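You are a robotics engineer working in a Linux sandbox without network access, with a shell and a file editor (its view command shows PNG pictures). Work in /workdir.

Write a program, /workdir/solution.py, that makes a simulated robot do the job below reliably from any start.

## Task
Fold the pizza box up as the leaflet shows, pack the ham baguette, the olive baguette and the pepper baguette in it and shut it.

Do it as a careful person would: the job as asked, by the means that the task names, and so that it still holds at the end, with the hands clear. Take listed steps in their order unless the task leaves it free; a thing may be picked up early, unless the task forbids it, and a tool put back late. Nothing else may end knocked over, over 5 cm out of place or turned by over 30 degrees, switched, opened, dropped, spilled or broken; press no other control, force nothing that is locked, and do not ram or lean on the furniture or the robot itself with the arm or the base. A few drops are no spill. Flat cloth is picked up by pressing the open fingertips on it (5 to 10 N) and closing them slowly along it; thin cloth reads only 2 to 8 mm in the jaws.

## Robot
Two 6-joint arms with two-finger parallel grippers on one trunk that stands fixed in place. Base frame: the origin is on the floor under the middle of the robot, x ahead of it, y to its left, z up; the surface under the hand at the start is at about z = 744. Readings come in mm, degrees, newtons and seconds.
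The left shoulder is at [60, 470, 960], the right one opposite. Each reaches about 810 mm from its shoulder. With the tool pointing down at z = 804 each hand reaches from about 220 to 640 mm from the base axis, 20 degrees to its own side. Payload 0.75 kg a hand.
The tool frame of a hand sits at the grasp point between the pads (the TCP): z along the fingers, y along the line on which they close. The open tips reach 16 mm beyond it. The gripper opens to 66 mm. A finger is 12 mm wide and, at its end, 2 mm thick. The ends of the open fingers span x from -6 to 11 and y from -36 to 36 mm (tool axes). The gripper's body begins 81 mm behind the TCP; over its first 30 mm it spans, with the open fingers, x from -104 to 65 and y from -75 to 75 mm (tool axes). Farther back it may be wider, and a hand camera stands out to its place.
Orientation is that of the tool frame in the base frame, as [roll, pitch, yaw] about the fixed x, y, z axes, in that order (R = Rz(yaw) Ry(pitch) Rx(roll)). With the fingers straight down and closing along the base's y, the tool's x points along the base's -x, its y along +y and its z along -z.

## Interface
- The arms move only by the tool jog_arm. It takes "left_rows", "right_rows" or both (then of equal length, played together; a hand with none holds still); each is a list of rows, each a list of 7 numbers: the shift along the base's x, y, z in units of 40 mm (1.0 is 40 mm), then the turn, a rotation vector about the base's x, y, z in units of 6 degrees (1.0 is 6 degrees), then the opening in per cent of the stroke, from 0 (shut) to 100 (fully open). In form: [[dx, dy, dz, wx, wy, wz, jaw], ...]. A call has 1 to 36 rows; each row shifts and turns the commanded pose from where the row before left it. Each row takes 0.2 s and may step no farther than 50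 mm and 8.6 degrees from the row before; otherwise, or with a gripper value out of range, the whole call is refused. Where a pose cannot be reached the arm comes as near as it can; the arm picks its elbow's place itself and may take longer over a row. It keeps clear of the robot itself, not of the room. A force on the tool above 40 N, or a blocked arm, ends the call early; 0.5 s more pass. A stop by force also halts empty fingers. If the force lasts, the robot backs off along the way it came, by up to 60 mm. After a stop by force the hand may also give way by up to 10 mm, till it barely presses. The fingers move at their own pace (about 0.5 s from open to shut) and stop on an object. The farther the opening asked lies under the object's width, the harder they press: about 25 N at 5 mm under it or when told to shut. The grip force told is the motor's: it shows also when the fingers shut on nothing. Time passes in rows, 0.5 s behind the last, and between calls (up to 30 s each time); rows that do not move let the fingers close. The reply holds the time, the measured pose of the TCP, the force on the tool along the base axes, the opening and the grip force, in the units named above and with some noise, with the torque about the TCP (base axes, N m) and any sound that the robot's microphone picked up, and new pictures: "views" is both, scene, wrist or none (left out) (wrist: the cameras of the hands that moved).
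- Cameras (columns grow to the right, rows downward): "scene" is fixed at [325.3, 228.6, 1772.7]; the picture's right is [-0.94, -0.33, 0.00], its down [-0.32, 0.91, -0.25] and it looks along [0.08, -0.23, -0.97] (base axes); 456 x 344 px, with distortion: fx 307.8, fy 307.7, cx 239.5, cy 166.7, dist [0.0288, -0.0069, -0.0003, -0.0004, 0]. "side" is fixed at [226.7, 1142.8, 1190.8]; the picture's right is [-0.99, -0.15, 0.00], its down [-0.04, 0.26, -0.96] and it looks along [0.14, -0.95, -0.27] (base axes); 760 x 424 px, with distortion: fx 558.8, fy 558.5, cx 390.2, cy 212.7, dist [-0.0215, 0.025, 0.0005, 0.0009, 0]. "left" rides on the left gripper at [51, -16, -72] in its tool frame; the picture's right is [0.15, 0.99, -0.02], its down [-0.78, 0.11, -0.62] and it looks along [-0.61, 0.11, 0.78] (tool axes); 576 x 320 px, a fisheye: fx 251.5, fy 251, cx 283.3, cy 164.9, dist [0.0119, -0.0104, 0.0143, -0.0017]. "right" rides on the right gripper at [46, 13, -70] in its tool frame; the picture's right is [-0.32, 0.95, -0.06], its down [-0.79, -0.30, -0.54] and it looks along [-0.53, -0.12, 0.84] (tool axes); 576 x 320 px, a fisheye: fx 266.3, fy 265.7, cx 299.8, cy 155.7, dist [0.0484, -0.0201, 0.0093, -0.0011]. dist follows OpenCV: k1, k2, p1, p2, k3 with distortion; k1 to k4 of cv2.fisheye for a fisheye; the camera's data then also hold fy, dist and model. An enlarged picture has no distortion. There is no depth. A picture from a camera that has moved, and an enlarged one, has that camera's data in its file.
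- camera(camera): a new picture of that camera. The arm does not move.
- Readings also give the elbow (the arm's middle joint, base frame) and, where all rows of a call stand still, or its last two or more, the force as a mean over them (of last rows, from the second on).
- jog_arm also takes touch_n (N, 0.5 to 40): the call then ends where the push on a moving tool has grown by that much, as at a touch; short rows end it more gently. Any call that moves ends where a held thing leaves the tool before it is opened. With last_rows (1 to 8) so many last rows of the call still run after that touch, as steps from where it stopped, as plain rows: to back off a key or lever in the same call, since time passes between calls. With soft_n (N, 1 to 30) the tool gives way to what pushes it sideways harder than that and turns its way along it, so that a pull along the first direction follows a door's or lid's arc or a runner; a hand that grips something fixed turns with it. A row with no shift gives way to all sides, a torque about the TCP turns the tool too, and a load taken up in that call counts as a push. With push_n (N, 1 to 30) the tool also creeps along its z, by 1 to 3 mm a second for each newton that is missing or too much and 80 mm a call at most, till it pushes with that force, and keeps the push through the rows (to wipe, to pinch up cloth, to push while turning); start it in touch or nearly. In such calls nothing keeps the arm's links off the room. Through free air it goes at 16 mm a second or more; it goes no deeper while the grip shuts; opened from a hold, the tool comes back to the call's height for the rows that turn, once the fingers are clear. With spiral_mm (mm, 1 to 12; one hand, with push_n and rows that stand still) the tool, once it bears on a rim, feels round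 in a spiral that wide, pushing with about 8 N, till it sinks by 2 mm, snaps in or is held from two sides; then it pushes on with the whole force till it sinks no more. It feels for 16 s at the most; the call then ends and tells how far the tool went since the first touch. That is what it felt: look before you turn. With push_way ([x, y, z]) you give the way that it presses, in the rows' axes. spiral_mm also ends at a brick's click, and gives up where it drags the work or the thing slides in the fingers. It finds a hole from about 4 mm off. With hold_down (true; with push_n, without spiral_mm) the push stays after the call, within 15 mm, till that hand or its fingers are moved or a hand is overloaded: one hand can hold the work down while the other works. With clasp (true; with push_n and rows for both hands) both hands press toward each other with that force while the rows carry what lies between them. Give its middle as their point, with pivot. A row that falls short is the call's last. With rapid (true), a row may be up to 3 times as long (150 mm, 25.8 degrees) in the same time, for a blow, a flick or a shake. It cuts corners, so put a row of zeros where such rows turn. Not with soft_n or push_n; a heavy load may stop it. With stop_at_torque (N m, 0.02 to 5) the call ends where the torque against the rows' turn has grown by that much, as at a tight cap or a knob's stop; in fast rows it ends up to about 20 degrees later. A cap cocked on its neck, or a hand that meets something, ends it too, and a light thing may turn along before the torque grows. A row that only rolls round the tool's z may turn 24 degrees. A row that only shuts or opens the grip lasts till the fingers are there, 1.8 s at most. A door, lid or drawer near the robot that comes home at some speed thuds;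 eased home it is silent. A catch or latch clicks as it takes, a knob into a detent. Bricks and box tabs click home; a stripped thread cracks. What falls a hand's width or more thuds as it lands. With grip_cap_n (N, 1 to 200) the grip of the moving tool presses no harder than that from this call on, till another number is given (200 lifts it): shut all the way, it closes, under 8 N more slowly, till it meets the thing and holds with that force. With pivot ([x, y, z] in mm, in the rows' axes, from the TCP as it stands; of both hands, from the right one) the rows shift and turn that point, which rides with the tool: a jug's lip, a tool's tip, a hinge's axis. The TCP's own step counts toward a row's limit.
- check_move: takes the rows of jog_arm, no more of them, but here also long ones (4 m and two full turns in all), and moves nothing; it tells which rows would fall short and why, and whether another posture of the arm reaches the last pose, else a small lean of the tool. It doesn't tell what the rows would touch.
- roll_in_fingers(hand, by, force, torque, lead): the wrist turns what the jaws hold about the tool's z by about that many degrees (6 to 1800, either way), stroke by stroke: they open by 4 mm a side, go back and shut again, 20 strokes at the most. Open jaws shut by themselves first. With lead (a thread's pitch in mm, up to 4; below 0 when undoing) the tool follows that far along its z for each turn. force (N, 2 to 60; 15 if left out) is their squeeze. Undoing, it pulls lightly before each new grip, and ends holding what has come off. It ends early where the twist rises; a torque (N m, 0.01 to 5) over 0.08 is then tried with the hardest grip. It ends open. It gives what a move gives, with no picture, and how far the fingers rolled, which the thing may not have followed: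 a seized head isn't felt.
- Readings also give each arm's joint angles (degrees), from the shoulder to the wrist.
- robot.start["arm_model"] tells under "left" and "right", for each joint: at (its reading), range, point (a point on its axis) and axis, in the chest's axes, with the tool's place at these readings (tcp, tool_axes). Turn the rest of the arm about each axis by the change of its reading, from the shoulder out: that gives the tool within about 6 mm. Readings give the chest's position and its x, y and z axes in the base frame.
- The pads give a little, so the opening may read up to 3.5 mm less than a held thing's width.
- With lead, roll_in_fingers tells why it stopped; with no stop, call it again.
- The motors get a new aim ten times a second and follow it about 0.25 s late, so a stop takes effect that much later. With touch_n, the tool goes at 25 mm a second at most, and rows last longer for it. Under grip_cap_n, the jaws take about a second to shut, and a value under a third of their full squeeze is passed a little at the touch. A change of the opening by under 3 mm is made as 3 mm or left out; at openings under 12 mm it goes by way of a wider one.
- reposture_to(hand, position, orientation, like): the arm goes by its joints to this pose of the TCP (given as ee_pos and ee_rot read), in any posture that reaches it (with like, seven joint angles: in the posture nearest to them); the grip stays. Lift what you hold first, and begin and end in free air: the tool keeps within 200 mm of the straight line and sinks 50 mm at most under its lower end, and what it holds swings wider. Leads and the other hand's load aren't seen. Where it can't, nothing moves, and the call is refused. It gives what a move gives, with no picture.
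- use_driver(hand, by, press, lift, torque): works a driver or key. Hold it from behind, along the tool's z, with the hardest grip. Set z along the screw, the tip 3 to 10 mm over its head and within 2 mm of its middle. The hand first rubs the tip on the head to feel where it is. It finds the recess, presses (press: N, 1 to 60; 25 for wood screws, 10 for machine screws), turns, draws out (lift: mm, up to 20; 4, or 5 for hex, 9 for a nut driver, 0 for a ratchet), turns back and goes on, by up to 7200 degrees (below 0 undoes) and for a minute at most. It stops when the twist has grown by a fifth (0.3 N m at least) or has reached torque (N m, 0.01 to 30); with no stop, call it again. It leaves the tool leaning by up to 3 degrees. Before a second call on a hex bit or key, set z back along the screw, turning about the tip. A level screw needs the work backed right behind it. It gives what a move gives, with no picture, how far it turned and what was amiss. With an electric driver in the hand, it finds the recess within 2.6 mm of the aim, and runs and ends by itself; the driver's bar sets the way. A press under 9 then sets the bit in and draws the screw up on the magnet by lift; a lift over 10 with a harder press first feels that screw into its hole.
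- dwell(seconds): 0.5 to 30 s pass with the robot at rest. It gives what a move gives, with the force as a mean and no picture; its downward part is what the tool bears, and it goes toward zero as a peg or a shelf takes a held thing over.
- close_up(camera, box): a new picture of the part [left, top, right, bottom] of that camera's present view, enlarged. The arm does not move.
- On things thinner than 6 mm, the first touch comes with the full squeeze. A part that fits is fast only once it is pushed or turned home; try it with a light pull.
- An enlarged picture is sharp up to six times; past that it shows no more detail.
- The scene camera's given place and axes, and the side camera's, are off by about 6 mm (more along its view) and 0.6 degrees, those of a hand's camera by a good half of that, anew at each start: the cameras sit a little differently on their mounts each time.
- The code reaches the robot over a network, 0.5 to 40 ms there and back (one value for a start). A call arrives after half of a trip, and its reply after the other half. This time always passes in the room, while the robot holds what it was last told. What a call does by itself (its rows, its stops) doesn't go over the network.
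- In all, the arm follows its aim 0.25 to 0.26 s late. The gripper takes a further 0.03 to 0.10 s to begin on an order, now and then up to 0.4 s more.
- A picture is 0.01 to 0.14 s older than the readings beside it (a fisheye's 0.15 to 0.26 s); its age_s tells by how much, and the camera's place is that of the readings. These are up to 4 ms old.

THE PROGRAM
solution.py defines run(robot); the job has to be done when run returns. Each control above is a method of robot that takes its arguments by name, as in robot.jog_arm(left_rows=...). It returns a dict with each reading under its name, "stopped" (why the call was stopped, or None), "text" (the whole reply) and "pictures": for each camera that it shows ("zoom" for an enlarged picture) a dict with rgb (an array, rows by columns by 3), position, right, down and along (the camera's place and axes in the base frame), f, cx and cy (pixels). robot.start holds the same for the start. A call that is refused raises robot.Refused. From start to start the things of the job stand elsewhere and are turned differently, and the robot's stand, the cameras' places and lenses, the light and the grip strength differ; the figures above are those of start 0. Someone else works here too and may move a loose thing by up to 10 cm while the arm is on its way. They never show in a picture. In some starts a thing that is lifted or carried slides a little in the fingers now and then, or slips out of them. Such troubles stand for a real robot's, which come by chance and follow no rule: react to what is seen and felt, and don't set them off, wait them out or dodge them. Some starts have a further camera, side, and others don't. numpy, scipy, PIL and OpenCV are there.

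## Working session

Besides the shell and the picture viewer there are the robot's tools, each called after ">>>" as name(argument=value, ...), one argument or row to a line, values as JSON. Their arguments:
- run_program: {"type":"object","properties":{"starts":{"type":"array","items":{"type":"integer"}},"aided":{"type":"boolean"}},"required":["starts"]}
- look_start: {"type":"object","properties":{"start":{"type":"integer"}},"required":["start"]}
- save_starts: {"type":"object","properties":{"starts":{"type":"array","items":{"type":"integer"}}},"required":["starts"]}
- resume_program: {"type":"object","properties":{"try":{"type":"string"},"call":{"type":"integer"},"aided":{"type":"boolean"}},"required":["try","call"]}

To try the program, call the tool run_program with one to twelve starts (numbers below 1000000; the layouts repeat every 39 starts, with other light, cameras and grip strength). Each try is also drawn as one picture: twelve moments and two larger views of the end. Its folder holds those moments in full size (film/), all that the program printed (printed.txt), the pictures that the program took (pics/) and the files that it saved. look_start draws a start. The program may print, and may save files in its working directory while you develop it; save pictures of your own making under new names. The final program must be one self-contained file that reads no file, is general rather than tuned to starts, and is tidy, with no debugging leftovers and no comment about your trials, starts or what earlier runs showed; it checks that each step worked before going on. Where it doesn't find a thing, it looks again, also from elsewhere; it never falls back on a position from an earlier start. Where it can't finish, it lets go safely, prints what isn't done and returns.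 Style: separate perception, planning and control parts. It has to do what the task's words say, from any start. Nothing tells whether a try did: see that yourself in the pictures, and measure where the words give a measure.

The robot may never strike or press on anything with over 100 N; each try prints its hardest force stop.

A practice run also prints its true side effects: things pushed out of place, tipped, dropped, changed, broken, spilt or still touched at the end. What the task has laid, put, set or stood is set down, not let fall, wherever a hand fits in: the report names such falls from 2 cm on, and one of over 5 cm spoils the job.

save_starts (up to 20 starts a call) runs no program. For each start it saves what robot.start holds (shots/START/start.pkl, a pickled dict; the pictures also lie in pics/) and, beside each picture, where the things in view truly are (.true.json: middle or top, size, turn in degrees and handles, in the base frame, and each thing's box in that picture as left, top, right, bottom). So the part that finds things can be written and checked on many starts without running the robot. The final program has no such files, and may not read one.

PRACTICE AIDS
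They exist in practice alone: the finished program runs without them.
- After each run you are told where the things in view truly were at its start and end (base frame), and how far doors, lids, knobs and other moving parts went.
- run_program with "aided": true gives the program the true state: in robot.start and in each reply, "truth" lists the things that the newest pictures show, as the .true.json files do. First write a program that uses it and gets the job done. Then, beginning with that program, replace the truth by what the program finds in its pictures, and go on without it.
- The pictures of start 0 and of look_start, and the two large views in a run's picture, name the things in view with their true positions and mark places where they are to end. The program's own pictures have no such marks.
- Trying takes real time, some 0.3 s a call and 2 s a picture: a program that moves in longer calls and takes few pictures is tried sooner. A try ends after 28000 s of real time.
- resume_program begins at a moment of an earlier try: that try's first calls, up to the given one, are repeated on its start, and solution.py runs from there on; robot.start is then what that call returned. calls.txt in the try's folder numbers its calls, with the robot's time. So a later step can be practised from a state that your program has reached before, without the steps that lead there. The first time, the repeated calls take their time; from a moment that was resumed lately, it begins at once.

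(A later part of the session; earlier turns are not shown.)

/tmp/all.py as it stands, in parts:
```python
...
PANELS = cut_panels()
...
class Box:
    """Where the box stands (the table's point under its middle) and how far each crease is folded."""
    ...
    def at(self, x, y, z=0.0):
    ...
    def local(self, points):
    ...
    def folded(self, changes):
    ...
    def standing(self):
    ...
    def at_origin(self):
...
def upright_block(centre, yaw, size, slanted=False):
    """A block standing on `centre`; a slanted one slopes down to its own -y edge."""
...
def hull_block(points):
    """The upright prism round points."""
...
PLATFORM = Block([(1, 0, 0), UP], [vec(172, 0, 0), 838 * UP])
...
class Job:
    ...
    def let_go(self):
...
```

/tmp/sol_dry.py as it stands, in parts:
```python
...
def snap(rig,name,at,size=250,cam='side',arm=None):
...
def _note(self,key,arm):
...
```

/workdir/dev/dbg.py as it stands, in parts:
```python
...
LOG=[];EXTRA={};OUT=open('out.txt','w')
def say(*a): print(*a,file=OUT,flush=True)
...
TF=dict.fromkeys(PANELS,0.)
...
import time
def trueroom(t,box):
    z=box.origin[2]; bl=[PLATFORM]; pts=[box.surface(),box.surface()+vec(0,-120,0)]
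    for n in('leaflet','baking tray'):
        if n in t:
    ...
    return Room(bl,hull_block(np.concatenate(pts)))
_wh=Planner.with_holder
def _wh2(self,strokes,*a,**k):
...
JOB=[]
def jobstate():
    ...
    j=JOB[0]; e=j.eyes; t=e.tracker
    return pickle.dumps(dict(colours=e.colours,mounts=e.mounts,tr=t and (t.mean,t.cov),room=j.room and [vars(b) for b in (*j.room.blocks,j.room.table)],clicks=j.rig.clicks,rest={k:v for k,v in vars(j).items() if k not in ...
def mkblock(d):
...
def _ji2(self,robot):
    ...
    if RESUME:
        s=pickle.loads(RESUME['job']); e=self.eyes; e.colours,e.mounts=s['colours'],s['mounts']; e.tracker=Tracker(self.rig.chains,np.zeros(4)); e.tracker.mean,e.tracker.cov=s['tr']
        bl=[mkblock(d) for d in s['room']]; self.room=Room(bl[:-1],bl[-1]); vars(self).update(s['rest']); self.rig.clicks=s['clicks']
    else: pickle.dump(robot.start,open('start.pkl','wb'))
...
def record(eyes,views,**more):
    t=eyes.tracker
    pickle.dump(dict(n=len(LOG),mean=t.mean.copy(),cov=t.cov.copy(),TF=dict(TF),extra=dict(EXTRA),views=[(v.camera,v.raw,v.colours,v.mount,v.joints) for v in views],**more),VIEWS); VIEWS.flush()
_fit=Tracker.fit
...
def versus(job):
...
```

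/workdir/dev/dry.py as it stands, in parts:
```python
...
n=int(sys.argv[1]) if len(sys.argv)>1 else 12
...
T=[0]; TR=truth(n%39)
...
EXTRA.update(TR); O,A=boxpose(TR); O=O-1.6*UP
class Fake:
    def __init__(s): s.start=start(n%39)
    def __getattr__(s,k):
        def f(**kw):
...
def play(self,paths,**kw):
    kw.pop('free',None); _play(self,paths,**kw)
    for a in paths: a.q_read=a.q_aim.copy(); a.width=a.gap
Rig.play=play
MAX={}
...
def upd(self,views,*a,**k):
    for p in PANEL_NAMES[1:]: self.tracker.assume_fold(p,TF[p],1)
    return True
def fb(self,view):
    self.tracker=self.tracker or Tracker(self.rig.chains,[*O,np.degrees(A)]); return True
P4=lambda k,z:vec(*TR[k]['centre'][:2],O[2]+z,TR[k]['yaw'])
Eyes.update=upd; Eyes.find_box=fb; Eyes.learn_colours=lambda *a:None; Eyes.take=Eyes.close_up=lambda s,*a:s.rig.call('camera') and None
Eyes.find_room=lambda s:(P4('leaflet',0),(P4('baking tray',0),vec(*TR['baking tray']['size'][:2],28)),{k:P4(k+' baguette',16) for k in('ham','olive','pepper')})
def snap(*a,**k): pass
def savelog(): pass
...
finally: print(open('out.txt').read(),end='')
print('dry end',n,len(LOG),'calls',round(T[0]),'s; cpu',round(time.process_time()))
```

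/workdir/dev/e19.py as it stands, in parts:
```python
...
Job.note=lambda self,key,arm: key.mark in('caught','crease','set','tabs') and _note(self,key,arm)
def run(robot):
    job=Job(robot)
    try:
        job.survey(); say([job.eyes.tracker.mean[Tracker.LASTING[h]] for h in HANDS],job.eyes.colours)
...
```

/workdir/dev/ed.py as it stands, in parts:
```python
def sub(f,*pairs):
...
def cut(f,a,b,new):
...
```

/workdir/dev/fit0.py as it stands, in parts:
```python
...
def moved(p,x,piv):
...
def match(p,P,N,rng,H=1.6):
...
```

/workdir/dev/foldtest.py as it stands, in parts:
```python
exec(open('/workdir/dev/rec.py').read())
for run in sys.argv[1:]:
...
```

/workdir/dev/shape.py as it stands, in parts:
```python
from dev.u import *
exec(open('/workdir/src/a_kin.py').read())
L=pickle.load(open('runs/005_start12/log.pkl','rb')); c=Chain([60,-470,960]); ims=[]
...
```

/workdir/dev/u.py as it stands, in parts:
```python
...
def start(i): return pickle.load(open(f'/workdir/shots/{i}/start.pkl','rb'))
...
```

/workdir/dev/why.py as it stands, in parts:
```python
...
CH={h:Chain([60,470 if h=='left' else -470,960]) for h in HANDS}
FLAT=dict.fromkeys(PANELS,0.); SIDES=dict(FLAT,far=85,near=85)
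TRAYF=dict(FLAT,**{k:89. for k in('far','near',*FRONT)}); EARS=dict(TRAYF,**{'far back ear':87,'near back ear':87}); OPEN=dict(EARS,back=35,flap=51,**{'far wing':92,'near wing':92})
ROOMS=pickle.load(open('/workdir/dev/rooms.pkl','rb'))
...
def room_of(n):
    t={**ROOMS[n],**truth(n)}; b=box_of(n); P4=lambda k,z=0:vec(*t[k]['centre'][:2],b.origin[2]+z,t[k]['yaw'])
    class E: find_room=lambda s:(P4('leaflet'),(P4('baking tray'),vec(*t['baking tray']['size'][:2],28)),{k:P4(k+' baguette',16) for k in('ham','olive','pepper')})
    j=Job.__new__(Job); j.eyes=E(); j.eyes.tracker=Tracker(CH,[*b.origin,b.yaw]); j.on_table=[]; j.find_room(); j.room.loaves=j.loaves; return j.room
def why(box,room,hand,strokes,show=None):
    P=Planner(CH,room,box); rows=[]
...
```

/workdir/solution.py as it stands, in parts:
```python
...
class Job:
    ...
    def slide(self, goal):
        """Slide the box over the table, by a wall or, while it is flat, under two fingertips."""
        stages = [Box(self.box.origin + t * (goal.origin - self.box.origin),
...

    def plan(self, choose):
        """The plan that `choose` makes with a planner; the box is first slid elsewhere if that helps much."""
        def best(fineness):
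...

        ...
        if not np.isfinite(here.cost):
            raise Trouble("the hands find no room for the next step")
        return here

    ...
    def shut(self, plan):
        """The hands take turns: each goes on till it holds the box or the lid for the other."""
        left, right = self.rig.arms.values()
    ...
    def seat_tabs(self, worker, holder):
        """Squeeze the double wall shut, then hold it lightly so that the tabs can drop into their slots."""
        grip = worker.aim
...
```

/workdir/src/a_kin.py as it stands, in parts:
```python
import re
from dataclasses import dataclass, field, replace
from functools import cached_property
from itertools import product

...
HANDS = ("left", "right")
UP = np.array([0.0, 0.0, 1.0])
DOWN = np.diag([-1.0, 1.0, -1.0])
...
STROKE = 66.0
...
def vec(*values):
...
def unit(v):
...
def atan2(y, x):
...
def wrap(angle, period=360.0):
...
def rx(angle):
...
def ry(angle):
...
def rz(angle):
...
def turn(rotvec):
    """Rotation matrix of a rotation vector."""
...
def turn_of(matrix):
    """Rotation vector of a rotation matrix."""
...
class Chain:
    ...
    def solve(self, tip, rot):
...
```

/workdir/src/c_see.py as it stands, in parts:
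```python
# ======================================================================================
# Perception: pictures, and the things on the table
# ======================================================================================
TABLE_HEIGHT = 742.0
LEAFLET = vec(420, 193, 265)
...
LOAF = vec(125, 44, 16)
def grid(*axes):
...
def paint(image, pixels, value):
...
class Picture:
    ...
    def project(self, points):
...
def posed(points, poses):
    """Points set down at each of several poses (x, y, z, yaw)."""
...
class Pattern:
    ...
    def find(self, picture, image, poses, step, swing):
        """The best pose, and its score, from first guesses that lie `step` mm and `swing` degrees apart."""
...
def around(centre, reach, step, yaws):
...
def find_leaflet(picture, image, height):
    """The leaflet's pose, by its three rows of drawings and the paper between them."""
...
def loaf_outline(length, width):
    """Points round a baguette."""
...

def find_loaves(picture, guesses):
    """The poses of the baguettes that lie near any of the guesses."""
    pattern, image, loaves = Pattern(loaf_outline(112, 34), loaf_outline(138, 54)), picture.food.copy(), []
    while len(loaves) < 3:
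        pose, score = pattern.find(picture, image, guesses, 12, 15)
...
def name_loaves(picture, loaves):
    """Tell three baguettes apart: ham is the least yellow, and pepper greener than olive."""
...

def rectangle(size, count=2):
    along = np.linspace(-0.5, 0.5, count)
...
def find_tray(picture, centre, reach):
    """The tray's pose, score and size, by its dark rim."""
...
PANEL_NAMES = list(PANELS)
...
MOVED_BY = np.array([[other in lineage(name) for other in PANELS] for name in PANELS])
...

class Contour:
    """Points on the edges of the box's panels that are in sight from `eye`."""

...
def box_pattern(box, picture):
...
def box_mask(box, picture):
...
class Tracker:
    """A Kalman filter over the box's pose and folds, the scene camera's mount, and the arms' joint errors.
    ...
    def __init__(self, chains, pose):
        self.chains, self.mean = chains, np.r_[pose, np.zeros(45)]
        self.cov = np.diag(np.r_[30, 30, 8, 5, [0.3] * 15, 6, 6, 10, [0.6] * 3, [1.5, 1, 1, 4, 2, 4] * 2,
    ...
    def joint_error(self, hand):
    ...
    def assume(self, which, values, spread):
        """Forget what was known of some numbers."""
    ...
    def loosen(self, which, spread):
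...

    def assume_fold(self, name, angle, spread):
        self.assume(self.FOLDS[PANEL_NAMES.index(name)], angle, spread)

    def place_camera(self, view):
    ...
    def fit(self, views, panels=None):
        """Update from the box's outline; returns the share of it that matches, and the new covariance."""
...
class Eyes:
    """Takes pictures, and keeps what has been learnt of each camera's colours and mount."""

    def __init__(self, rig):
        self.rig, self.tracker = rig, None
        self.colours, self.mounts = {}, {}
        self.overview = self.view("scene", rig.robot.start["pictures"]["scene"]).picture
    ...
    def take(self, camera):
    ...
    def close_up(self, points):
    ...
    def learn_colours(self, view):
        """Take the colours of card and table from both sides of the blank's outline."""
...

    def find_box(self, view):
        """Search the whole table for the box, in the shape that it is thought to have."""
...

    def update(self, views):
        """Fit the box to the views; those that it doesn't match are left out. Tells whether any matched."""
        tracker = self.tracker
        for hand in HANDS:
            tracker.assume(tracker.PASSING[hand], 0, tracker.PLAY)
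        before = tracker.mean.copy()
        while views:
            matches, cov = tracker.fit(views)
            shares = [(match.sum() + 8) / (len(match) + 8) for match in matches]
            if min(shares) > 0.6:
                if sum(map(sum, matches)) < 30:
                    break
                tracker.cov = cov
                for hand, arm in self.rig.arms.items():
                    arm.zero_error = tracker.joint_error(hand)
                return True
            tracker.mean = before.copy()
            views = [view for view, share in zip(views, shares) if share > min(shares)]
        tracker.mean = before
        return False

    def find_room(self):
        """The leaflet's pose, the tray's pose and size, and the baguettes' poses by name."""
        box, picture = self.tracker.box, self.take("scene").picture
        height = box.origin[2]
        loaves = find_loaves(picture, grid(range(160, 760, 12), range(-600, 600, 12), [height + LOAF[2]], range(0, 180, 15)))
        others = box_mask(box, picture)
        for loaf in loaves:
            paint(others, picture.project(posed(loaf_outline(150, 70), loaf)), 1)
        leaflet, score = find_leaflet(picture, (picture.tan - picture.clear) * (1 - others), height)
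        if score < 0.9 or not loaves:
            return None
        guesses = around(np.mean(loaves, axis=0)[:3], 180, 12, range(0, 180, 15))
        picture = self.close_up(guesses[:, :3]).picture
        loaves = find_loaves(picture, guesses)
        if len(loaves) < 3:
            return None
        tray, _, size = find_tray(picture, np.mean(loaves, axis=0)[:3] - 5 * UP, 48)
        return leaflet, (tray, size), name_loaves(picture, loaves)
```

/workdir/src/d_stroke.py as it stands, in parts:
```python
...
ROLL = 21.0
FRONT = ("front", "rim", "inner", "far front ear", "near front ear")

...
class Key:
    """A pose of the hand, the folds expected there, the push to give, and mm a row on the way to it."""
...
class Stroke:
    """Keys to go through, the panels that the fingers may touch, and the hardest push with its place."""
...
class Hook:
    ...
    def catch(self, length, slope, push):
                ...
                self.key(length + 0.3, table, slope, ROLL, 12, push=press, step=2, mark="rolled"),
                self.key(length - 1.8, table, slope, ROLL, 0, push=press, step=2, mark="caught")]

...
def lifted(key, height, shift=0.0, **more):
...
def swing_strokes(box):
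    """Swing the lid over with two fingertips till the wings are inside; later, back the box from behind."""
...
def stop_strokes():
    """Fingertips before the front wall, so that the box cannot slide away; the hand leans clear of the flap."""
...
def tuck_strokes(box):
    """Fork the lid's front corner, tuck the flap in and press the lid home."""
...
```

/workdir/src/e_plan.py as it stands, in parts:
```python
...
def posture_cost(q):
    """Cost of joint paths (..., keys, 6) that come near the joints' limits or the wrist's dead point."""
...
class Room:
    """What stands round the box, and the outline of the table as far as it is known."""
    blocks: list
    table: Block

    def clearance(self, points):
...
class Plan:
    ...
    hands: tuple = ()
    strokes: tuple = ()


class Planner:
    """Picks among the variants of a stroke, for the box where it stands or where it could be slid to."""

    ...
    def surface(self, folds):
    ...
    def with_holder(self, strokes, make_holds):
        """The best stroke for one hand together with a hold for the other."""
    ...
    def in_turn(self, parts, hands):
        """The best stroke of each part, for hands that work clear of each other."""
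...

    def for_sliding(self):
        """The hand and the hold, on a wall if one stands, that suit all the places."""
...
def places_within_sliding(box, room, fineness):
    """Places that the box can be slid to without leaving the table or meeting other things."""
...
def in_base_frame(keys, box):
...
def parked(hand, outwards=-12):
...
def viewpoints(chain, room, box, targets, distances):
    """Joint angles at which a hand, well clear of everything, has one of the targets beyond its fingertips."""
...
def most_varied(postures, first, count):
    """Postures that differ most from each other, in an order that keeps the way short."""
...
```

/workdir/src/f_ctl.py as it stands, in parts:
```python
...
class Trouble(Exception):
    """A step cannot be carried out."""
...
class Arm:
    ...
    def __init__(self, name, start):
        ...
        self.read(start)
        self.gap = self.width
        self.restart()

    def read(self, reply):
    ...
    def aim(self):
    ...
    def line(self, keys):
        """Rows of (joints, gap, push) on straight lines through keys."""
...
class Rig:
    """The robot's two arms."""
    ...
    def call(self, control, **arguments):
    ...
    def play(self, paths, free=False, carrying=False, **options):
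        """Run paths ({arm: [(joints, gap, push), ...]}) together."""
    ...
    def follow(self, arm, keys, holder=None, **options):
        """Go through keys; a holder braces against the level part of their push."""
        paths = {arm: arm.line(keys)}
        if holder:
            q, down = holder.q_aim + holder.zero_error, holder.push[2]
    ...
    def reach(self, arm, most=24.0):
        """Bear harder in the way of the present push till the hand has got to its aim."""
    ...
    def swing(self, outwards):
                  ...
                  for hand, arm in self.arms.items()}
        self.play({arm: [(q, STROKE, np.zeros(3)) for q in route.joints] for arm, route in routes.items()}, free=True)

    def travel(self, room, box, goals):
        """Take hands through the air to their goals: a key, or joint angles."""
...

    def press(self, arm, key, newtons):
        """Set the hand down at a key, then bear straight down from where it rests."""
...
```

View /tmp/m.png

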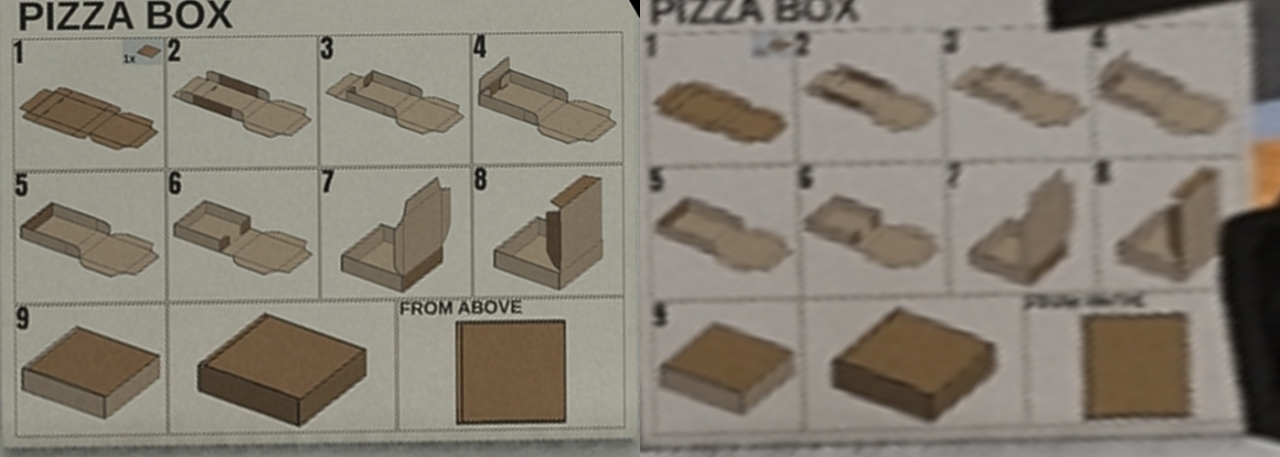

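```bash
cd /workdir && rm -rf old/src_v2 && cp -r src old/src_v2 && cat > /tmp/e.py <<'E'
from ed import *
sub('a_kin.py','from itertools import product','from itertools import compress, permutations, product')
sub('c_see.py','''class Contour:
''','''def moved_with(names):
    """Which panels move when the named creases do."""
    return MOVED_BY[:, [PANEL_NAMES.index(name) for name in names]].any(1)


class Contour:
''',
'''    def assume_fold(self, name, angle, spread):
        self.assume(self.FOLDS[PANEL_NAMES.index(name)], angle, spread)
''','''    def assume_folds(self, folds):
        self.mean[self.FOLDS] = list(self.box.folded(folds).folds.values())

    def predict(self):
        """Allow for what happens between two looks: the arms move, the box shifts, and creases give."""
        self.assume_folds(self.locked)
        raised = moved_with(compress(PANELS, np.abs(self.mean[self.FOLDS]) > 5))
        loose = raised & ~np.isin(PANEL_NAMES, list(self.locked))
        self.assume(self.FOLDS, raised * self.mean[self.FOLDS], np.where(loose, 3, 0.4))
        self.loosen(self.PLACE, (7, 7, 2))
        for hand in HANDS:
            self.assume(self.PASSING[hand], 0, self.PLAY)
''',
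'self.chains, self.mean = chains, np.r_[pose, np.zeros(45)]','self.chains, self.mean, self.locked = chains, np.r_[pose, np.zeros(45)], {}',
'''def find_loaves(picture, guesses):''','''def find_loaves(picture, guesses, count=3):''','while len(loaves) < 3:','while len(loaves) < count:',
'''def rectangle(size''','''def follow_loaves(loaves, expected):
    """Tell baguettes apart by where they were last, allowing that one has been moved."""
    def strain(order):
        return sum(np.linalg.norm(loaf[:2] - place[:2]) ** 0.5 for loaf, place in zip(order, expected.values()))

    return dict(zip(expected, min(permutations(loaves), key=strain)))


def rectangle(size''',
'''        self.rig, self.tracker = rig, None
''','''        self.rig, self.tracker, self.tray, self.unsure = rig, None, None, ()
''',
'''"""Takes pictures, and keeps what has been learnt of each camera's colours and mount."""''',
'''"""Takes pictures, and keeps each camera's colours and mount, and which creases have moved unseen."""''')
cut('c_see.py','    def find_box(self, view):',None,'''    def update(self, views):
        """Fit the box to the views and tell whether it matches the first; others that it doesn't are left out."""
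        tracker = self.tracker
        tracker.predict()
        before = tracker.mean.copy()
        while True:
            matches, cov = tracker.fit(views, ~moved_with(self.unsure))
            first, *shares = [(match.sum() + 8) / (len(match) + 8) for match in matches]
            if min(shares, default=1) > 0.6:
                break
            tracker.mean = before.copy()
            views = views[:1] + [view for view, share in zip(views[1:], shares) if share > min(shares)]
        if first < 0.72 or sum(map(sum, matches)) < 30:
            tracker.mean = before
            return False
        tracker.cov = cov
        for hand, arm in self.rig.arms.items():
            arm.zero_error = tracker.joint_error(hand)
        return True

    def find_folds(self, views, names):
        """Measure the named creases and those that hang on them; returns the ones that showed clearly."""
        clear = []
        for name in compress(PANELS, moved_with(names)):
            if name not in self.tracker.locked:
                angle, margin = find_fold(self.tracker.box, [view.picture for view in views], name)
                if margin > 3.5:
                    self.tracker.assume_folds({name: angle})
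                    clear.append(name)
        return clear

    def find_box(self):
        """Search the whole table for the box, in about the shape that it is thought to have."""
        picture, known = self.take("scene").picture, self.tracker
        box = known.box if known else Box(vec(400, 0, TABLE_HEIGHT), 0)
        yaws = box.yaw + (np.arange(-42, 43, 6) if known else np.arange(-180, 180, 6))
        guesses = grid(range(180, 680, 16), range(-480, 400, 16), box.origin[2:], yaws)
        pose, score = box_pattern(box, picture).find(picture, picture.tan - picture.clear, guesses, 16, 6)
        if score < 0.6:
            return False
        self.tracker = known or Tracker(self.rig.chains, pose)
        before = self.tracker.mean.copy()
        self.tracker.assume(Tracker.PLACE, pose[Tracker.PLACE], (15, 15, 4))
        views = [self.close_up(self.tracker.box.surface())]
        if self.update(views):
            return True
        if known:
            self.tracker.fit(views, ~moved_with(self.unsure))
            self.find_folds(views, PANELS)
            if self.update(views):
                return True
        self.tracker.mean, self.tracker = before, known
        return False

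    def find_room(self, expected):
        """The leaflet's pose, the tray's pose and size, and the baguettes' poses by name."""
        box, picture = self.tracker.box, self.take("scene").picture
        guesses = grid(range(160, 760, 12), range(-600, 600, 12), [box.origin[2] + LOAF[2]], range(0, 180, 15))
        loaves, others = find_loaves(picture, guesses), box_mask(box, picture)
        for loaf in loaves:
            paint(others, picture.project(posed(loaf_outline(150, 70), loaf)), 1)
        leaflet, score = find_leaflet(picture, (picture.tan - picture.clear) * (1 - others), box.origin[2])
        if score < 0.9 or not loaves:
            return None
        near = np.array(loaves if self.tray is None else [*loaves, self.tray])[:, :2]
        guesses = guesses[cKDTree(near).query(guesses[:, :2])[0] < 150]
        picture = self.close_up(guesses[:, :3]).picture
        loaves = find_loaves(picture, guesses)
        if len(loaves) < 3:
            return None
        centre = np.mean(loaves, axis=0) if self.tray is None else self.tray
        self.tray, _, size = find_tray(picture, vec(*centre[:2], box.origin[2] + 11), 104)
        return leaflet, (self.tray, size), follow_loaves(loaves, expected) if expected else name_loaves(picture, loaves)

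    def find_loaf(self, hand, loaf):
        """A baguette's pose as the hand's camera sees it, if it still lies about where it did."""
        found = find_loaves(self.take(hand).picture, around(loaf[:3], 12, 12, loaf[3] + vec(-15, 0, 15)), 1)
        return found[0] if found and np.linalg.norm(found[0] - loaf) < 18 else None
''')
sub('c_see.py','''        self.tracker.mean, self.tracker = before, known
''','''        self.tracker.mean = before
        self.tracker = known
''')
# strokes
import re
s=open('/workdir/src/d_stroke.py').read()
s=re.sub(r', mark="(p|up|pull|rim|inner|rolled)"',r', mark="~\1"',s); open('/workdir/src/d_stroke.py','w').write(s+'''

def loaf_grips(centre, yaw, pitch, gap):
    """Jaws astride a baguette, leaning by `pitch` along it: the grip itself, and the way out of it."""
    keys = [(Key(vec(*centre[:2], 7), rz(yaw + way) @ rx(roll) @ ry(pitch) @ DOWN, gap, step=5), roll)
            for roll, way in product((0, -8, 8, -16, 16), (0, 180))]
    return [Stroke([key, lifted(key, 0, -55 * key.rot[:, 2])], ("base",), (roll / 20) ** 2 + (pitch / 40) ** 2)
            for key, roll in keys]


def carry_strokes(pick, put):
    """Look at a baguette, take it, carry it level and just clear of the walls, turning either way, and lay it down."""
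    (grip, above), first, last = pick.keys, lifted(pick.keys[0], 58), lifted(put.keys[0], 58)
    look = lifted(grip, 0, grip.rot @ vec(50, 0, -80), gap=STROKE)
    swing = wrap(atan2(*last.rot[1::-1, 1]) - atan2(*first.rot[1::-1, 1]))
    strokes = []
    for angle in (swing, swing - np.copysign(360, swing)):
        rest = turn_of(rz(-angle) @ last.rot @ first.rot.T)
        way = [replace(last, tip=first.tip + t * (last.tip - first.tip), rot=rz(t * angle) @ turn(t * rest) @ first.rot,
                       step=22) for t in np.linspace(0, 1, 9)[1:]]
        strokes.append(Stroke([look, above, grip, first, *way, *put.keys], ("base",), pick.cost + put.cost + abs(angle) / 200))
    return strokes
''')
sub('e_plan.py','''    def for_sliding(self):''','''    def for_packing(self, loaf, slot):
        """The best way for either hand to lay a baguette across the box at `slot`."""
        room = replace(self.room, low=[])
        anywhere, best = Planner(self.chains, room, self.box, self.places), Plan()
        place_cost = self.place_cost(self.surface({}))
        for pitch, hand in product((0, -12, 12, -24, 24, -36, 36), HANDS):
            for put in loaf_grips(vec(0, slot), 0, pitch, 50):
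                costs = anywhere.cost(hand, put) + place_cost
                place = self.places[costs.argmin()]
                there = Planner(self.chains, room, place)
                for pick in loaf_grips(place.local(loaf[:3]), loaf[3] - place.yaw, pitch, 60):
                    if costs.min() + pick.cost < best.cost:
                        for stroke in carry_strokes(pick, put):
                            cost = there.cost(hand, stroke)[0] + place_cost[costs.argmin()]
                            best = min(best, Plan(cost, place, (hand,), (stroke,)))
        return best

    def for_sliding(self):''',
'''    blocks: list
    table: Block
''','''    tall: list
    low: list
    table: Block

    @property
    def blocks(self):
        return self.tall + self.low
''',
'''    strokes: tuple = ()
''','''    strokes: tuple = ()

    def __lt__(self, other):
        return self.cost < other.cost
''')
sub('f_ctl.py','''    def press(self, arm''','''    def let_go(self, *arms):
        """Stop pushing, open the jaws, and draw the hands back as far as the arms allow."""
        paths = {}
        for arm in arms:
            eased = lifted(arm.aim, 0)
            loose = replace(eased, gap=np.clip(max(arm.gap, arm.width + 10), 36, STROKE))
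            backs = [lifted(loose, 0, length * unit(UP - loose.rot[:, 2]), step=15) for length in (48, 24)]
            backs = [key for key in backs if np.isfinite(posture_cost(arm.chain.solve(key.tip, key.rot)[None]))]
            paths[arm] = arm.line([eased, loose, loose, loose, *backs[:1]])
        if paths:
            self.play(paths)

    def press(self, arm''',
'''        paths = {arm: arm.line(keys)}
''','''        paths, arm.at_work = {arm: arm.line(keys)}, True
''',
'''                  free=True)
''','''                  free=True, grip_cap_n=200)
        for hand in goals:
            self.arms[hand].at_work = False
''',
'''        self.gap = self.width
''','''        self.gap, self.at_work = self.width, False
''')
E
./py /tmp/e.py && cat > src/g_job.py <<'E'


# ======================================================================================
# The job
# ======================================================================================

HOLD = 22.0
GENTLE_GRIP = 4.0
TRIES = 4
SLOTS = {"ham": 52.0, "olive": -4.0, "pepper": -60.0}
LOCKED = {"far": 90, "near": 90, "far front ear": 90, "near front ear": 90, "front": 90, "rim": 80, "inner": 99}
SHUT = {"back": 89, "lid": 91, "flap": 87, "far wing": 90, "near wing": 90, "far back ear": 90, "near back ear": 90}


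class Job:
    def __init__(self, robot):
        self.rig = Rig(robot)
        self.eyes = Eyes(self.rig)
        self.room, self.on_table = None, []
        self.loaves, self.packed = {}, set()

    @property
    def box(self):
        return self.eyes.tracker.box

    # ---- looking

    def survey(self):
        """Find the blank and the other things, and learn the cameras' colours and the arms' errors from the blank."""
        eyes = self.eyes
        first = [eyes.view(hand, self.rig.robot.start["pictures"][hand]) for hand in HANDS if not self.room]
        self.look_round()
        for view in (eyes.take("scene"), *first):
            if eyes.update([view]):
                eyes.learn_colours(view)
        for hand in HANDS:
            for q in self.lookouts(hand, [self.box.at(0, y) for y in (-230, -80, 70)], 5):
                self.go({hand: q})
                eyes.learn_colours(self.look([hand])[-1])
        self.on_table, self.loaves = [], {}
        self.look_round()

    def lookouts(self, hand, targets, count):
        arm = self.rig.arms[hand]
        return most_varied(viewpoints(arm.chain, self.room, self.box, targets, (90, 170)), arm.q, count)

    def look(self, hands=HANDS):
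        self.rig.call("dwell", seconds=0.5)
        views = [self.eyes.close_up(self.box.surface()), *map(self.eyes.take, hands)]
        if not self.eyes.update(views):
            raise Trouble("the box is not as it was")
        return views

    def look_round(self):
        """Swing the arms aside and find everything, wherever it may be."""
        eyes = self.eyes
        for outwards in (15, 35, -5):
            if self.room:
                self.go({hand: parked(hand, outwards) for hand in HANDS})
            else:
                self.rig.swing(outwards)
            if (eyes.tracker and eyes.update([eyes.close_up(self.box.surface())])) or eyes.find_box():
                found = eyes.find_room({name: self.box.at(0, SLOTS[name]) if name in self.packed else loaf
                                        for name, loaf in self.loaves.items()})
                if found:
                    return self.furnish(*found)
        raise Trouble("the box, the leaflet and the three baguettes are not all in sight")

    def furnish(self, leaflet, tray, loaves):
        """Make the planner's room from the things found. The table reaches at least as far as things lay on it."""
        def block(pose, size, slanted=False):
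            return upright_block(vec(*pose[:2], self.box.origin[2]), pose[3], size, slanted)

        outside = [loaf for loaf in loaves.values() if np.abs(self.box.local(loaf[:3])).max() > 96]
        self.on_table = self.on_table or [self.box.surface(), posed(rectangle(tray[1]), tray[0]),
                                          posed(rectangle(LEAFLET)[[0, 2]], leaflet)]
        self.loaves = loaves
        self.room = Room([PLATFORM, block(leaflet, LEAFLET, slanted=True)],
                         [block(*tray), *(block(loaf, LOAF + 12 * UP) for loaf in outside)],
                         hull_block(np.concatenate(self.on_table)))

    def inspect(self):
        """Measure the creases that were worked on, looking from elsewhere till the first of them shows clearly."""
        eyes, views = self.eyes, self.look()
        if eyes.unsure:
            name, seen = eyes.unsure[0], list(views)
            middle = self.box.place(name, PANELS[name][3].mean(0))
            others = ((hand, q) for hand in HANDS for q in self.lookouts(hand, [middle], 3))
            while name not in eyes.find_folds(seen, eyes.unsure):
                hand, q = next(others, (None, None))
                if not hand:
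                    raise Trouble(f"the {name} panel cannot be made out")
                self.go({hand: q})
                views = self.look([hand])
                seen += views
            eyes.unsure = ()
            eyes.update(views)

    def recover(self):
        """After any trouble: draw the hands back, and see how things stand."""
        self.rig.let_go(*(arm for arm in self.rig.arms.values() if arm.at_work))
        self.look_round()
        if self.eyes.unsure:
            self.inspect()

    # ---- getting ready for a stroke

    def go(self, goals):
        """Take hands to their goals; one that has none keeps out of the way."""
        self.rig.travel(self.room, self.box, {hand: goals.get(hand, parked(hand)) for hand in HANDS})

    def plan(self, choose):
        """The plan that `choose` makes with a planner; the box is first slid elsewhere if that helps much."""
        def best(fineness):
            places = fineness and places_within_sliding(self.box, self.room, fineness)
            return choose(Planner(self.rig.chains, self.room, self.box, places))

        for good_enough in (3.2, 5, 8, 12, np.inf):
            here = best(0)
            if here.cost <= good_enough:
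                break
            self.look_round()
            elsewhere = best(1)
            if elsewhere.cost > 6:
                elsewhere = min(elsewhere, best(3))
            if not elsewhere.cost < min(here.cost - 0.5, 0.85 * here.cost):
                break
            self.slide(elsewhere.box)
        if not np.isfinite(here.cost):
            raise Trouble("the hands find no room")
        return here

    def slide(self, goal):
        """Slide the box over the table, by a wall or, while it is flat, under two fingertips."""
        def stages(box):
            return [Box(box.origin + t * (goal.origin - box.origin) * (1, 1, 0), box.yaw + t * (goal.yaw - box.yaw), box.folds)
                    for t in np.linspace(0, 1, 4)]

        hand, hold = Planner(self.rig.chains, self.room, self.box, stages(self.box)).for_sliding()
        self.go({hand: lifted(in_base_frame(hold.keys, self.box)[0], 45)})
        self.look([hand])
        arm, keys = self.rig.arms[hand], [in_base_frame(hold.keys, stage)[0] for stage in stages(self.box)]
        if self.box.standing():
            self.rig.follow(arm, [keys[0], *(replace(key, gap=0.0, step=10) for key in keys)])
        else:
            self.rig.press(arm, keys[0], 16)
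            pull = arm.push + 7 * unit(keys[-1].tip - keys[0].tip)
            self.rig.follow(arm, [lifted(key, arm.aim.tip[2] - key.tip[2], push=pull, step=6) for key in keys])
        self.rig.let_go(arm)
        self.eyes.tracker.assume(Tracker.PLACE, (*goal.origin[:2], goal.yaw), (10, 10, 4))
        self.look([hand])

    # ---- folding

    def fold(self, make_strokes, make_holds, panels):
        """Fold whichever of the panels is the easiest to get at, while the other hand holds the box."""
        plan = self.plan(lambda planner: min(planner.with_holder(make_strokes(self.box.at_origin(), panel), make_holds)
                                             for panel in panels))
        worker, holder = (self.rig.arms[hand] for hand in plan.hands)
        keys, (hold,) = (in_base_frame(stroke.keys, self.box) for stroke in plan.strokes)
        self.go({holder.name: lifted(hold, 45), worker.name: keys[0]})
        self.look()
        keys, (hold,) = (in_base_frame(stroke.keys, self.box) for stroke in plan.strokes)
        if hold.mark == "grip":
            grip = replace(hold, gap=0.0)
            self.rig.follow(holder, [hold, grip, grip, grip, replace(grip, push=-12 * UP)])
        else:
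            self.rig.press(holder, hold, HOLD)
        self.eyes.unsure = plan.strokes[0].touches
        self.run_keys(worker, keys, holder)
        self.rig.let_go(holder)
        self.inspect()

    def run_keys(self, worker, keys, holder):
        """Go through keys, halting at marked ones: to take up where a touch was, to set a crease, to seat the tabs."""
        group, shift = [], np.zeros(3)
        for key in keys:
            group.append(replace(key, tip=key.tip + shift))
            if key.mark or key is keys[-1]:
                self.rig.follow(worker, group, holder)
                self.eyes.tracker.assume_folds({name: angle for done in group for name, angle in done.folds.items()})
                group = []
                self.note(key, worker)
            if key.mark == "touch":
                way = unit(key.push * vec(1, 1, np.hypot(*key.push[:2]) < 1))
                shift += way * (way @ (worker.pose[0] - key.tip - shift))
            if key.mark == "crease":
                self.rig.reach(worker)
            if key.mark in ("crease", "set"):
                self.rig.call("dwell", seconds=5)
            if key.mark == "tabs":
                self.seat_tabs(worker, holder)

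    def seat_tabs(self, worker, holder):
        """Squeeze the double wall shut, then hold it lightly so that the tabs can drop into their slots."""
        grip = worker.aim
        for push in ((0, 0, 5), (0, 6, 5), (0, 12, 5), (0, 12, -8), (0, 18, 5)):
            if worker.width > 10:
                self.rig.follow(worker, [replace(grip, push=self.box.rot @ push)] * 4, holder)
                self.note(grip, worker)
        for squeeze, tilt in ((10, 0), (9, 4), (7, 4), (7, 0), (6, 6)):
            if self.rig.clicks < 2:
                key = replace(grip, rot=turn(tilt * self.box.rot[:, 0]) @ grip.rot, push=-8 * UP)
                self.rig.follow(worker, [key] * 10, holder, grip_cap_n=squeeze)
                self.note(grip, worker)
        self.rig.follow(worker, [replace(grip, gap=16.0)], holder, grip_cap_n=200)
        if self.rig.clicks >= 2:
            self.eyes.tracker.locked, self.eyes.unsure = LOCKED, ()

    # ---- packing

    def lies_packed(self, name):
        x, y, _ = self.box.local(posed(loaf_outline(*LOAF[:2]), self.loaves[name])).T
        return np.abs(x).max() < 80 and y.max() < 88 and np.abs(y - SLOTS[name]).max() < LOAF[1] / 2 + 14

    def pack(self, name):
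        """Lay a baguette in its place in the box; it is put back if the box has gone meanwhile."""
        plan = self.plan(lambda planner: planner.for_packing(self.loaves[name], SLOTS[name]))
        (hand,), (stroke,), loaf = plan.hands, plan.strokes, self.loaves[name]
        arm, (hover, *keys, _, _) = self.rig.arms[hand], in_base_frame(stroke.keys, plan.box)
        self.go({hand: hover})
        self.rig.call("dwell", seconds=0.5)
        seen = self.eyes.find_loaf(hand, loaf)
        if seen is None:
            raise Trouble("it is not where it was")
        rot = rz(seen[3] - loaf[3])
        keys[:3] = [replace(key, tip=seen[:3] + rot @ (key.tip - loaf[:3]), rot=rot @ key.rot) for key in keys[:3]]
        way = [replace(key, gap=0.0) for key in keys[1:]]
        self.rig.follow(arm, keys[:2])
        self.rig.play({arm: [(arm.q_aim + arm.zero_error, 0.0, np.zeros(3))] * 3}, grip_cap_n=GENTLE_GRIP)
        self.note(way[0], arm)
        if not 25 < arm.width < 56:
            raise Trouble("the jaws have missed it")
        self.rig.follow(arm, way[1:], carrying=True)
        try:
            self.look([hand])
        except Trouble:
            self.rig.follow(arm, way[::-1], carrying=True)
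            raise
        above, down, away = in_base_frame(stroke.keys[-3:], self.box)
        self.rig.follow(arm, [replace(above, gap=0.0), lifted(down, -2, gap=0.0, step=6)], carrying=True)
        self.note(down, arm)
        loose = replace(arm.aim, gap=arm.width + 10)
        self.rig.follow(arm, [loose, loose, loose, replace(away, gap=loose.gap)])
        self.packed.add(name)
        self.look_round()

    # ---- shutting

    def is_shut(self):
        return not self.eyes.unsure and self.box.place("lid", PANELS["flap"][1])[2] < self.box.origin[2] + 58 and self.box.folds["lid"] > 70

    def shut(self):
        """The hands take turns: each goes on till it holds the box or the lid for the other."""
        def go_on(arm, keys):
            count = [*(key.mark for key in keys), "over"].index("over") + 1
            self.run_keys(arm, keys[:count], left if arm is right else right)
            del keys[:count]

        left, right = self.rig.arms.values()
        parts = stop_strokes(), swing_strokes(self.box.at_origin()), tuck_strokes(self.box.at_origin())
        plan = self.plan(lambda planner: planner.in_turn(parts, ("left", "right", "left")))
        self.go({hand: in_base_frame(stroke.keys, self.box)[0] for hand, stroke in zip(HANDS, plan.strokes)})
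        self.look()
        stop, swing, tuck = (in_base_frame(stroke.keys, self.box) for stroke in plan.strokes)
        self.eyes.unsure = ("lid", "back")
        for arm, keys in ((left, stop), (right, swing), (left, stop)):
            go_on(arm, keys)
        self.rig.travel(self.room, self.box, {"left": tuck.pop(0)})
        for arm, keys in ((left, tuck), (right, swing), (left, tuck), (right, swing)):
            go_on(arm, keys)
        self.eyes.tracker.assume_folds(SHUT)
        self.go({})
        self.rig.call("dwell", seconds=5)
        self.inspect()

    # ---- the steps

    def steps(self):
        """What is to be done, in order: each step's name, a test of whether it is done, and a try at it."""
        def folding(name, make_strokes, panels, enough):
            def left():
                return [panel for panel in panels if self.box.folds[panel] < enough]

            return name, lambda: not left(), lambda: self.fold(make_strokes, hold_strokes, left())

        def packing(name):
            return f"packing the {name} baguette", lambda: self.lies_packed(name), lambda: self.pack(name)

        return [("finding the things", lambda: self.surveyed, self.survey),
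                folding("raising the sides", side_strokes, ("near", "far"), 66),
                folding("turning the front ears in", ear_strokes, ("near front ear", "far front ear"), 52),
                folding("raising the front wall", front_strokes, ("front",), 25),
                ("locking the front wall", lambda: self.eyes.tracker.locked, lambda: self.fold(roll_strokes, side_holds, ["inner"])),
                folding("turning the back ears in", ear_strokes, ("near back ear", "far back ear"), 72),
                folding("raising the back wall", back_strokes, ("back",), 20),
                folding("turning the wings in", wing_strokes, ("near wing", "far wing"), 45),
                folding("creasing the wings", pinch_strokes, ("near wing", "far wing"), 84),
                folding("turning the flap in", flap_strokes, ("flap",), 36),
                *map(packing, SLOTS),
                ("shutting the box", self.is_shut, self.shut)]

    def achieve(self, name, done, attempt):
        for _ in range(TRIES):
            try:
                if done():
                    return
                attempt()
            except (Trouble, self.rig.robot.Refused) as trouble:
                print(f"Trouble in {name}: {trouble}")
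                self.recover()
        if not done():
            raise Trouble("it does not come right")


def run(robot):
    job = Job(robot)
    steps = job.steps()
    try:
        while steps:
            job.achieve(*steps[0])
            del steps[0]
        print("The box is folded, packed and shut.")
    except (Trouble, robot.Refused) as trouble:
        print(f"Not done: {', '.join(name for name, _, _ in steps)} ({trouble}).")
        job.give_up()
E
cat > /tmp/e.py <<'E'
from ed import *
sub('g_job.py','TRIES = 4','TRIES = 6','''        self.room, self.on_table = None, []
''','''        self.room, self.on_table, self.surveyed = None, [], False
''','''        self.on_table, self.loaves = [], {}
        self.look_round()
''','''        self.on_table, self.loaves = [], {}
        self.look_round()
        self.surveyed = True
''','''

def run(robot):''','''
    def give_up(self):
        """Let go and draw back, as far as that can be done."""
        with suppress(Trouble, self.rig.robot.Refused):
            self.rig.let_go(*(arm for arm in self.rig.arms.values() if arm.at_work))
            if self.room:
                self.go({})


def run(robot):''')
sub('a_kin.py','import re\n','import re\nfrom contextlib import suppress\n')
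sub('dev/dbg.py',"tr=t and (t.mean,t.cov),room=j.room and [vars(b) for b in (*j.room.blocks,j.room.table)]","tray=e.tray,unsure=e.unsure,tr=t and (t.mean,t.cov,t.locked),room=j.room and [vars(b) for b in (*j.room.blocks,j.room.table)]",
"e.tracker.mean,e.tracker.cov=s['tr']","e.tracker.mean,e.tracker.cov,e.tracker.locked=(*s['tr'],LOCKED)[:3]; e.tray=s.get('tray'); e.unsure=s.get('unsure',())",
"Room(bl[:-1],bl[-1])","Room(bl[:2],bl[2:-1],bl[-1])",
"pickle.dump(dict(n=len(LOG),mean=t.mean.copy(),","pickle.dump(dict(n=len(LOG),locked=t.locked,unsure=eyes.unsure,mean=t.mean.copy(),")
cut('dev/dbg.py','def trueroom','_wh=Planner','')
sub('dev/rec.py',"; V=[]","; T.locked=r.get('locked',{}); V=[]")
sub('dev/dry.py',"for p in PANEL_NAMES[1:]: self.tracker.assume_fold(p,TF[p],1)","self.tracker.assume_folds(SHUT if MAX.get('lid',0)>85 else TF)",
"def fb(self,view):","def fb(self):",
"Eyes.find_room=lambda s:(P4('leaflet',0),(P4('baking tray',0),vec(*TR['baking tray']['size'][:2],28)),{k:P4(k+' baguette',16) for k in('ham','olive','pepper')})",
"""Eyes.find_room=lambda s,e:(P4('leaflet',0),(P4('baking tray',0),vec(*TR['baking tray']['size'][:2],28)),{k:vec(*JOB[0].box.at(0,SLOTS[k],16),JOB[0].box.yaw) if k in JOB[0].packed else P4(k+' baguette',16) for k in SLOTS})
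Eyes.find_folds=lambda s,v,n:list(PANELS); Eyes.find_loaf=lambda s,h,l:l
_st=Job.seat_tabs
def st(self,*a): self.rig.clicks=2; _st(self,*a)
Job.seat_tabs=st""","a.width=a.gap","a.width=44 if kw.get('grip_cap_n')==GENTLE_GRIP or kw.get('carrying') else a.gap",
"class Fake:\n","class Fake:\n    class Refused(Exception): pass\n")
cut('dev/why.py',"    class E:","def why(","""    class E: pass
    j=Job.__new__(Job); j.eyes=E(); j.eyes.tracker=Tracker(CH,[*b.origin,b.yaw]); j.on_table=[]
    j.furnish(P4('leaflet'),(P4('baking tray'),vec(*t['baking tray']['size'][:2],28)),{k:P4(k+' baguette',16) for k in SLOTS}); j.room.loaves=j.loaves; return j.room
""")
E
./py /tmp/e.py && cat > dev/e20.py <<'E'
# tracing only: the job itself uses no truth
print=say
_up=Eyes.update
def _up2(self,views):
    record(self,views); ok=_up(self,views); say(len(LOG),'see',ok,self.tracker.told,versus(JOB[0])); return ok
Eyes.update=_up2
_ff=find_fold
def find_fold(box,pictures,name):
    a,m=_ff(box,pictures,name); say(f'  fold {name}: {a:.0f} ({m:.0f}) true {TF[name]:.0f}'); return a,m
def off(p,n): return (f'{p[0]-EXTRA[n]["centre"][0]:.0f},{p[1]-EXTRA[n]["centre"][1]:.0f},{wrap(p[3]-EXTRA[n]["yaw"],180):.0f}' if n in EXTRA else f'@{p[0]:.0f},{p[1]:.0f},{p[3]:.0f}')
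_fr=Eyes.find_room
def _fr2(self,e):
    t=time.process_time(); r=_fr(self,e)
    say(len(LOG),f'room {time.process_time()-t:.0f}s',*([None] if not r else [off(r[0],'leaflet'),off(r[1][0],'baking tray'),f'{r[1][1][0]:.0f}',*(n[0]+off(p,n+' baguette') for n,p in r[2].items())])); return r
Eyes.find_room=_fr2
_fl=Eyes.find_loaf
def _fl2(self,h,l):
    r=_fl(self,h,l); say(len(LOG),'loaf',None if r is None else r-l); return r
Eyes.find_loaf=_fl2
def timed(name):
    f=getattr(Planner,name)
    def g(self,*a):
        t=time.process_time(); p=f(self,*a)
        say(f' plan {name} P={len(self.places)} {time.process_time()-t:.1f}s',*([None] if p.box is None else [f'{p.cost:.1f}',p.box.origin[:2].round(),round(p.box.yaw),p.hands[0],*(f'sc{s.cost:.1f}' for s in p.strokes)])); return p
    setattr(Planner,name,g)
timed('for_packing'); timed('in_turn')
_ach=Job.achieve
def _ach2(self,name,*a):
    say('==',len(LOG),name); _ach(self,name,*a)
Job.achieve=_ach2
_run=run
def run(robot):
    try: _run(robot)
    finally: savelog()
E
./mk dev/e20.py && T=45 ./dry | cut -c1-130
```

```text
Traceback (most recent call last):
  File "/workdir/dev/dry.py", line 49, in <module>
    try: run(Fake())
  File "/workdir/solution.py", line 2201, in run
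    try: _run(robot)
  File "/workdir/solution.py", line 2048, in run
    job.achieve(*steps[0])
  File "/workdir/solution.py", line 2197, in _ach2
    say('==',len(LOG),name); _ach(self,name,*a)
  File "/workdir/solution.py", line 2057, in say
    def say(*a): print(*a,file=OUT,flush=True)
TypeError: say() got an unexpected keyword argument 'file'
During handling of the above exception, another exception occurred:
Traceback (most recent call last):
  File "/workdir/dev/dry.py", line 50, in <module>
    finally: print(open('out.txt').read(),end='')
TypeError: say() got an unexpected keyword argument 'end'
```

```bash
cd /workdir && sed -i "s/^def say(\*a): print(/import builtins\ndef say(*a): builtins.print(/" dev/dbg.py && sed -i "s/finally: print(/finally: builtins.print(/; s/^print('dry end'/builtins.print('dry end'/" dev/dry.py && ./mk dev/e20.py && T=45 ./dry | cut -c1-130
```

```text
 plan far P=1 0.8s 2.5 [344.  20.] 21 left sc0.0 [114.  39.] hold [-50.   0.] [0. 0.]
== 108 turning the front ears in
 plan near front ear P=1 0.0s None
 plan far front ear P=1 0.4s 0.0 [344.  20.] 21 left sc0.0 [ 94. 125.] hold [ 25. -66.] [0.1 0.7]
 plan near front ear P=1 0.0s None
 plan near front ear P=239 3.3s 1.7 [404.  -4.] 12 left sc0.0 [-94. 125.] hold [  0. -66.] [0.1 0.5]
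 plan near front ear P=1 0.4s 0.1 [404.  -4.] 12 left sc0.0 [-94. 125.] hold [  0. -66.] [0.  0.7]
== 149 raising the front wall
 plan front P=1 0.5s 0.9 [404.  -4.] 12 left sc0.6 [ 16. 170.] hold [ 25. -66.] [0.  0.5]
== 167 locking the front wall
 plan front P=1 0.1s 1.6 [404.  -4.] 12 left sc0.6 [-15. 203.] hold [-91.5 -60. ] [0. 0.]
== 191 turning the back ears in
 plan near back ear P=1 0.5s 4.1 [404.  -4.] 12 right sc0.1 [ -94. -125.] hold [0. 0.] [-0.2 -0.4]
 plan far back ear P=1 0.3s None
 plan near back ear P=559 7.0s 3.8 [368.  20.] 12 right sc0.0 [ -94. -125.] hold [50.  0.] [0. 0.]
 plan far back ear P=559 5.5s 4.7 [356. -52.] 3 right sc0.1 [  94. -125.] hold [0. 0.] [ 0.4 -0.2]
 plan far back ear P=1 0.3s None
 plan far back ear P=559 4.9s 4.7 [356. -52.] 3 right sc0.1 [  94. -125.] hold [0. 0.] [ 0.4 -0.2]
 plan far back ear P=1 0.3s 3.1 [356. -52.] 3 right sc0.1 [  94. -125.] hold [0. 0.] [ 0.4 -0.2]
== 236 raising the back wall
 plan lid P=1 0.0s None
 plan lid P=712 3.2s 1.4 [356. -52.] 21 right sc0.0 [  -1. -341.] hold [  0. -33.] [-0.2 -0.4]
 plan lid P=1 0.3s 0.1 [356. -52.] 21 right sc0.0 [  -1. -341.] hold [  0. -33.] [-0.1 -0.5]
== 273 turning the wings in
 plan near wing P=1 0.3s 1.5 [356. -52.] 21 right sc1.0 [-114. -251.] hold [  0. -33.] [-0.1 -0.5]
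 plan far wing P=1 0.3s 1.6 [356. -52.] 21 right sc1.5 [ 114. -251.] hold [  0. -33.] [-0.1 -0.5]
 plan far wing P=1 0.3s 1.6 [356. -52.] 21 right sc1.5 [ 114. -251.] hold [  0. -33.] [-0.1 -0.5]
== 303 creasing the wings
 plan near wing P=1 0.3s 1.5 [356. -52.] 21 right sc0.0 [ -94. -255.] hold [-25. -66.] [-0.1 -0.5]
 plan far wing P=1 0.0s None
 plan far wing P=1 0.0s None
 plan far wing P=1224 4.4s 3.2 [332. -28.] -6 right sc0.0 [  94. -255.] hold [-25. -66.] [-0.  -0.3]
 plan far wing P=1 0.3s 1.4 [332. -28.] -6 right sc0.0 [  94. -255.] hold [-25. -66.] [-0.1 -0.5]
== 348 turning the flap in
 plan lid P=1 0.3s 0.0 [332. -28.] -6 right sc0.0 [  30. -296.] hold [-50.   0.] [0. 0.]
== 363 packing the ham baguette
 plan for_packing P=1 0.1s 2.0 [332. -28.] -6 left sc1.0
== 375 packing the olive baguette
 plan for_packing P=1 0.2s 0.4 [332. -28.] -6 left sc0.4
== 387 packing the pepper baguette
 plan for_packing P=1 0.2s 0.7 [332. -28.] -6 left sc0.6
== 399 shutting the box
 plan in_turn P=1 0.1s 2.6 [332. -28.] -6 left sc0.0 sc0.5 sc0.0
The box is folded, packed and shut.
dry end 12 431 calls 689 s; cpu 63
```

```bash
cd /workdir && sed -i 's/mark="~[a-z]*"/mark="halt"/g; s/mark="caught"/mark="halt"/' src/d_stroke.py && cat >> dev/e20.py <<'E'
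Job.note=lambda self,key,arm: (key.mark in('crease','set','tabs','over') or key.step==5 and not key.mark) and _note(self,key,arm)
E
./mk dev/e20.py && (./dryall > /tmp/dryall.txt 2>&1 &) ; sleep 2; cat > dev/e21.py <<'E'
_st=Job.steps
def _st2(self):
    self.surveyed=True; self.packed=set(); self.loaves={}; self.look_round(); return _st(self)[-4:]
Job.steps=_st2
def _n2(self,key,arm):
    _note(self,key,arm)
    if key.step==5 and not key.mark or key.mark in('over','set'): snap(self.rig,key.mark,arm.pose[0],300)
Job.note=_n2
E
RES=050_start21:358 ./mk dev/e20.py dev/e21.py; ls runs/050_start21/pics/000*
```

```text
runs/050_start21/pics/000_left.json
runs/050_start21/pics/000_left.png
runs/050_start21/pics/000_right.json
runs/050_start21/pics/000_right.png
runs/050_start21/pics/000_scene.json
runs/050_start21/pics/000_scene.png
runs/050_start21/pics/000_side.json
runs/050_start21/pics/000_side.png
```

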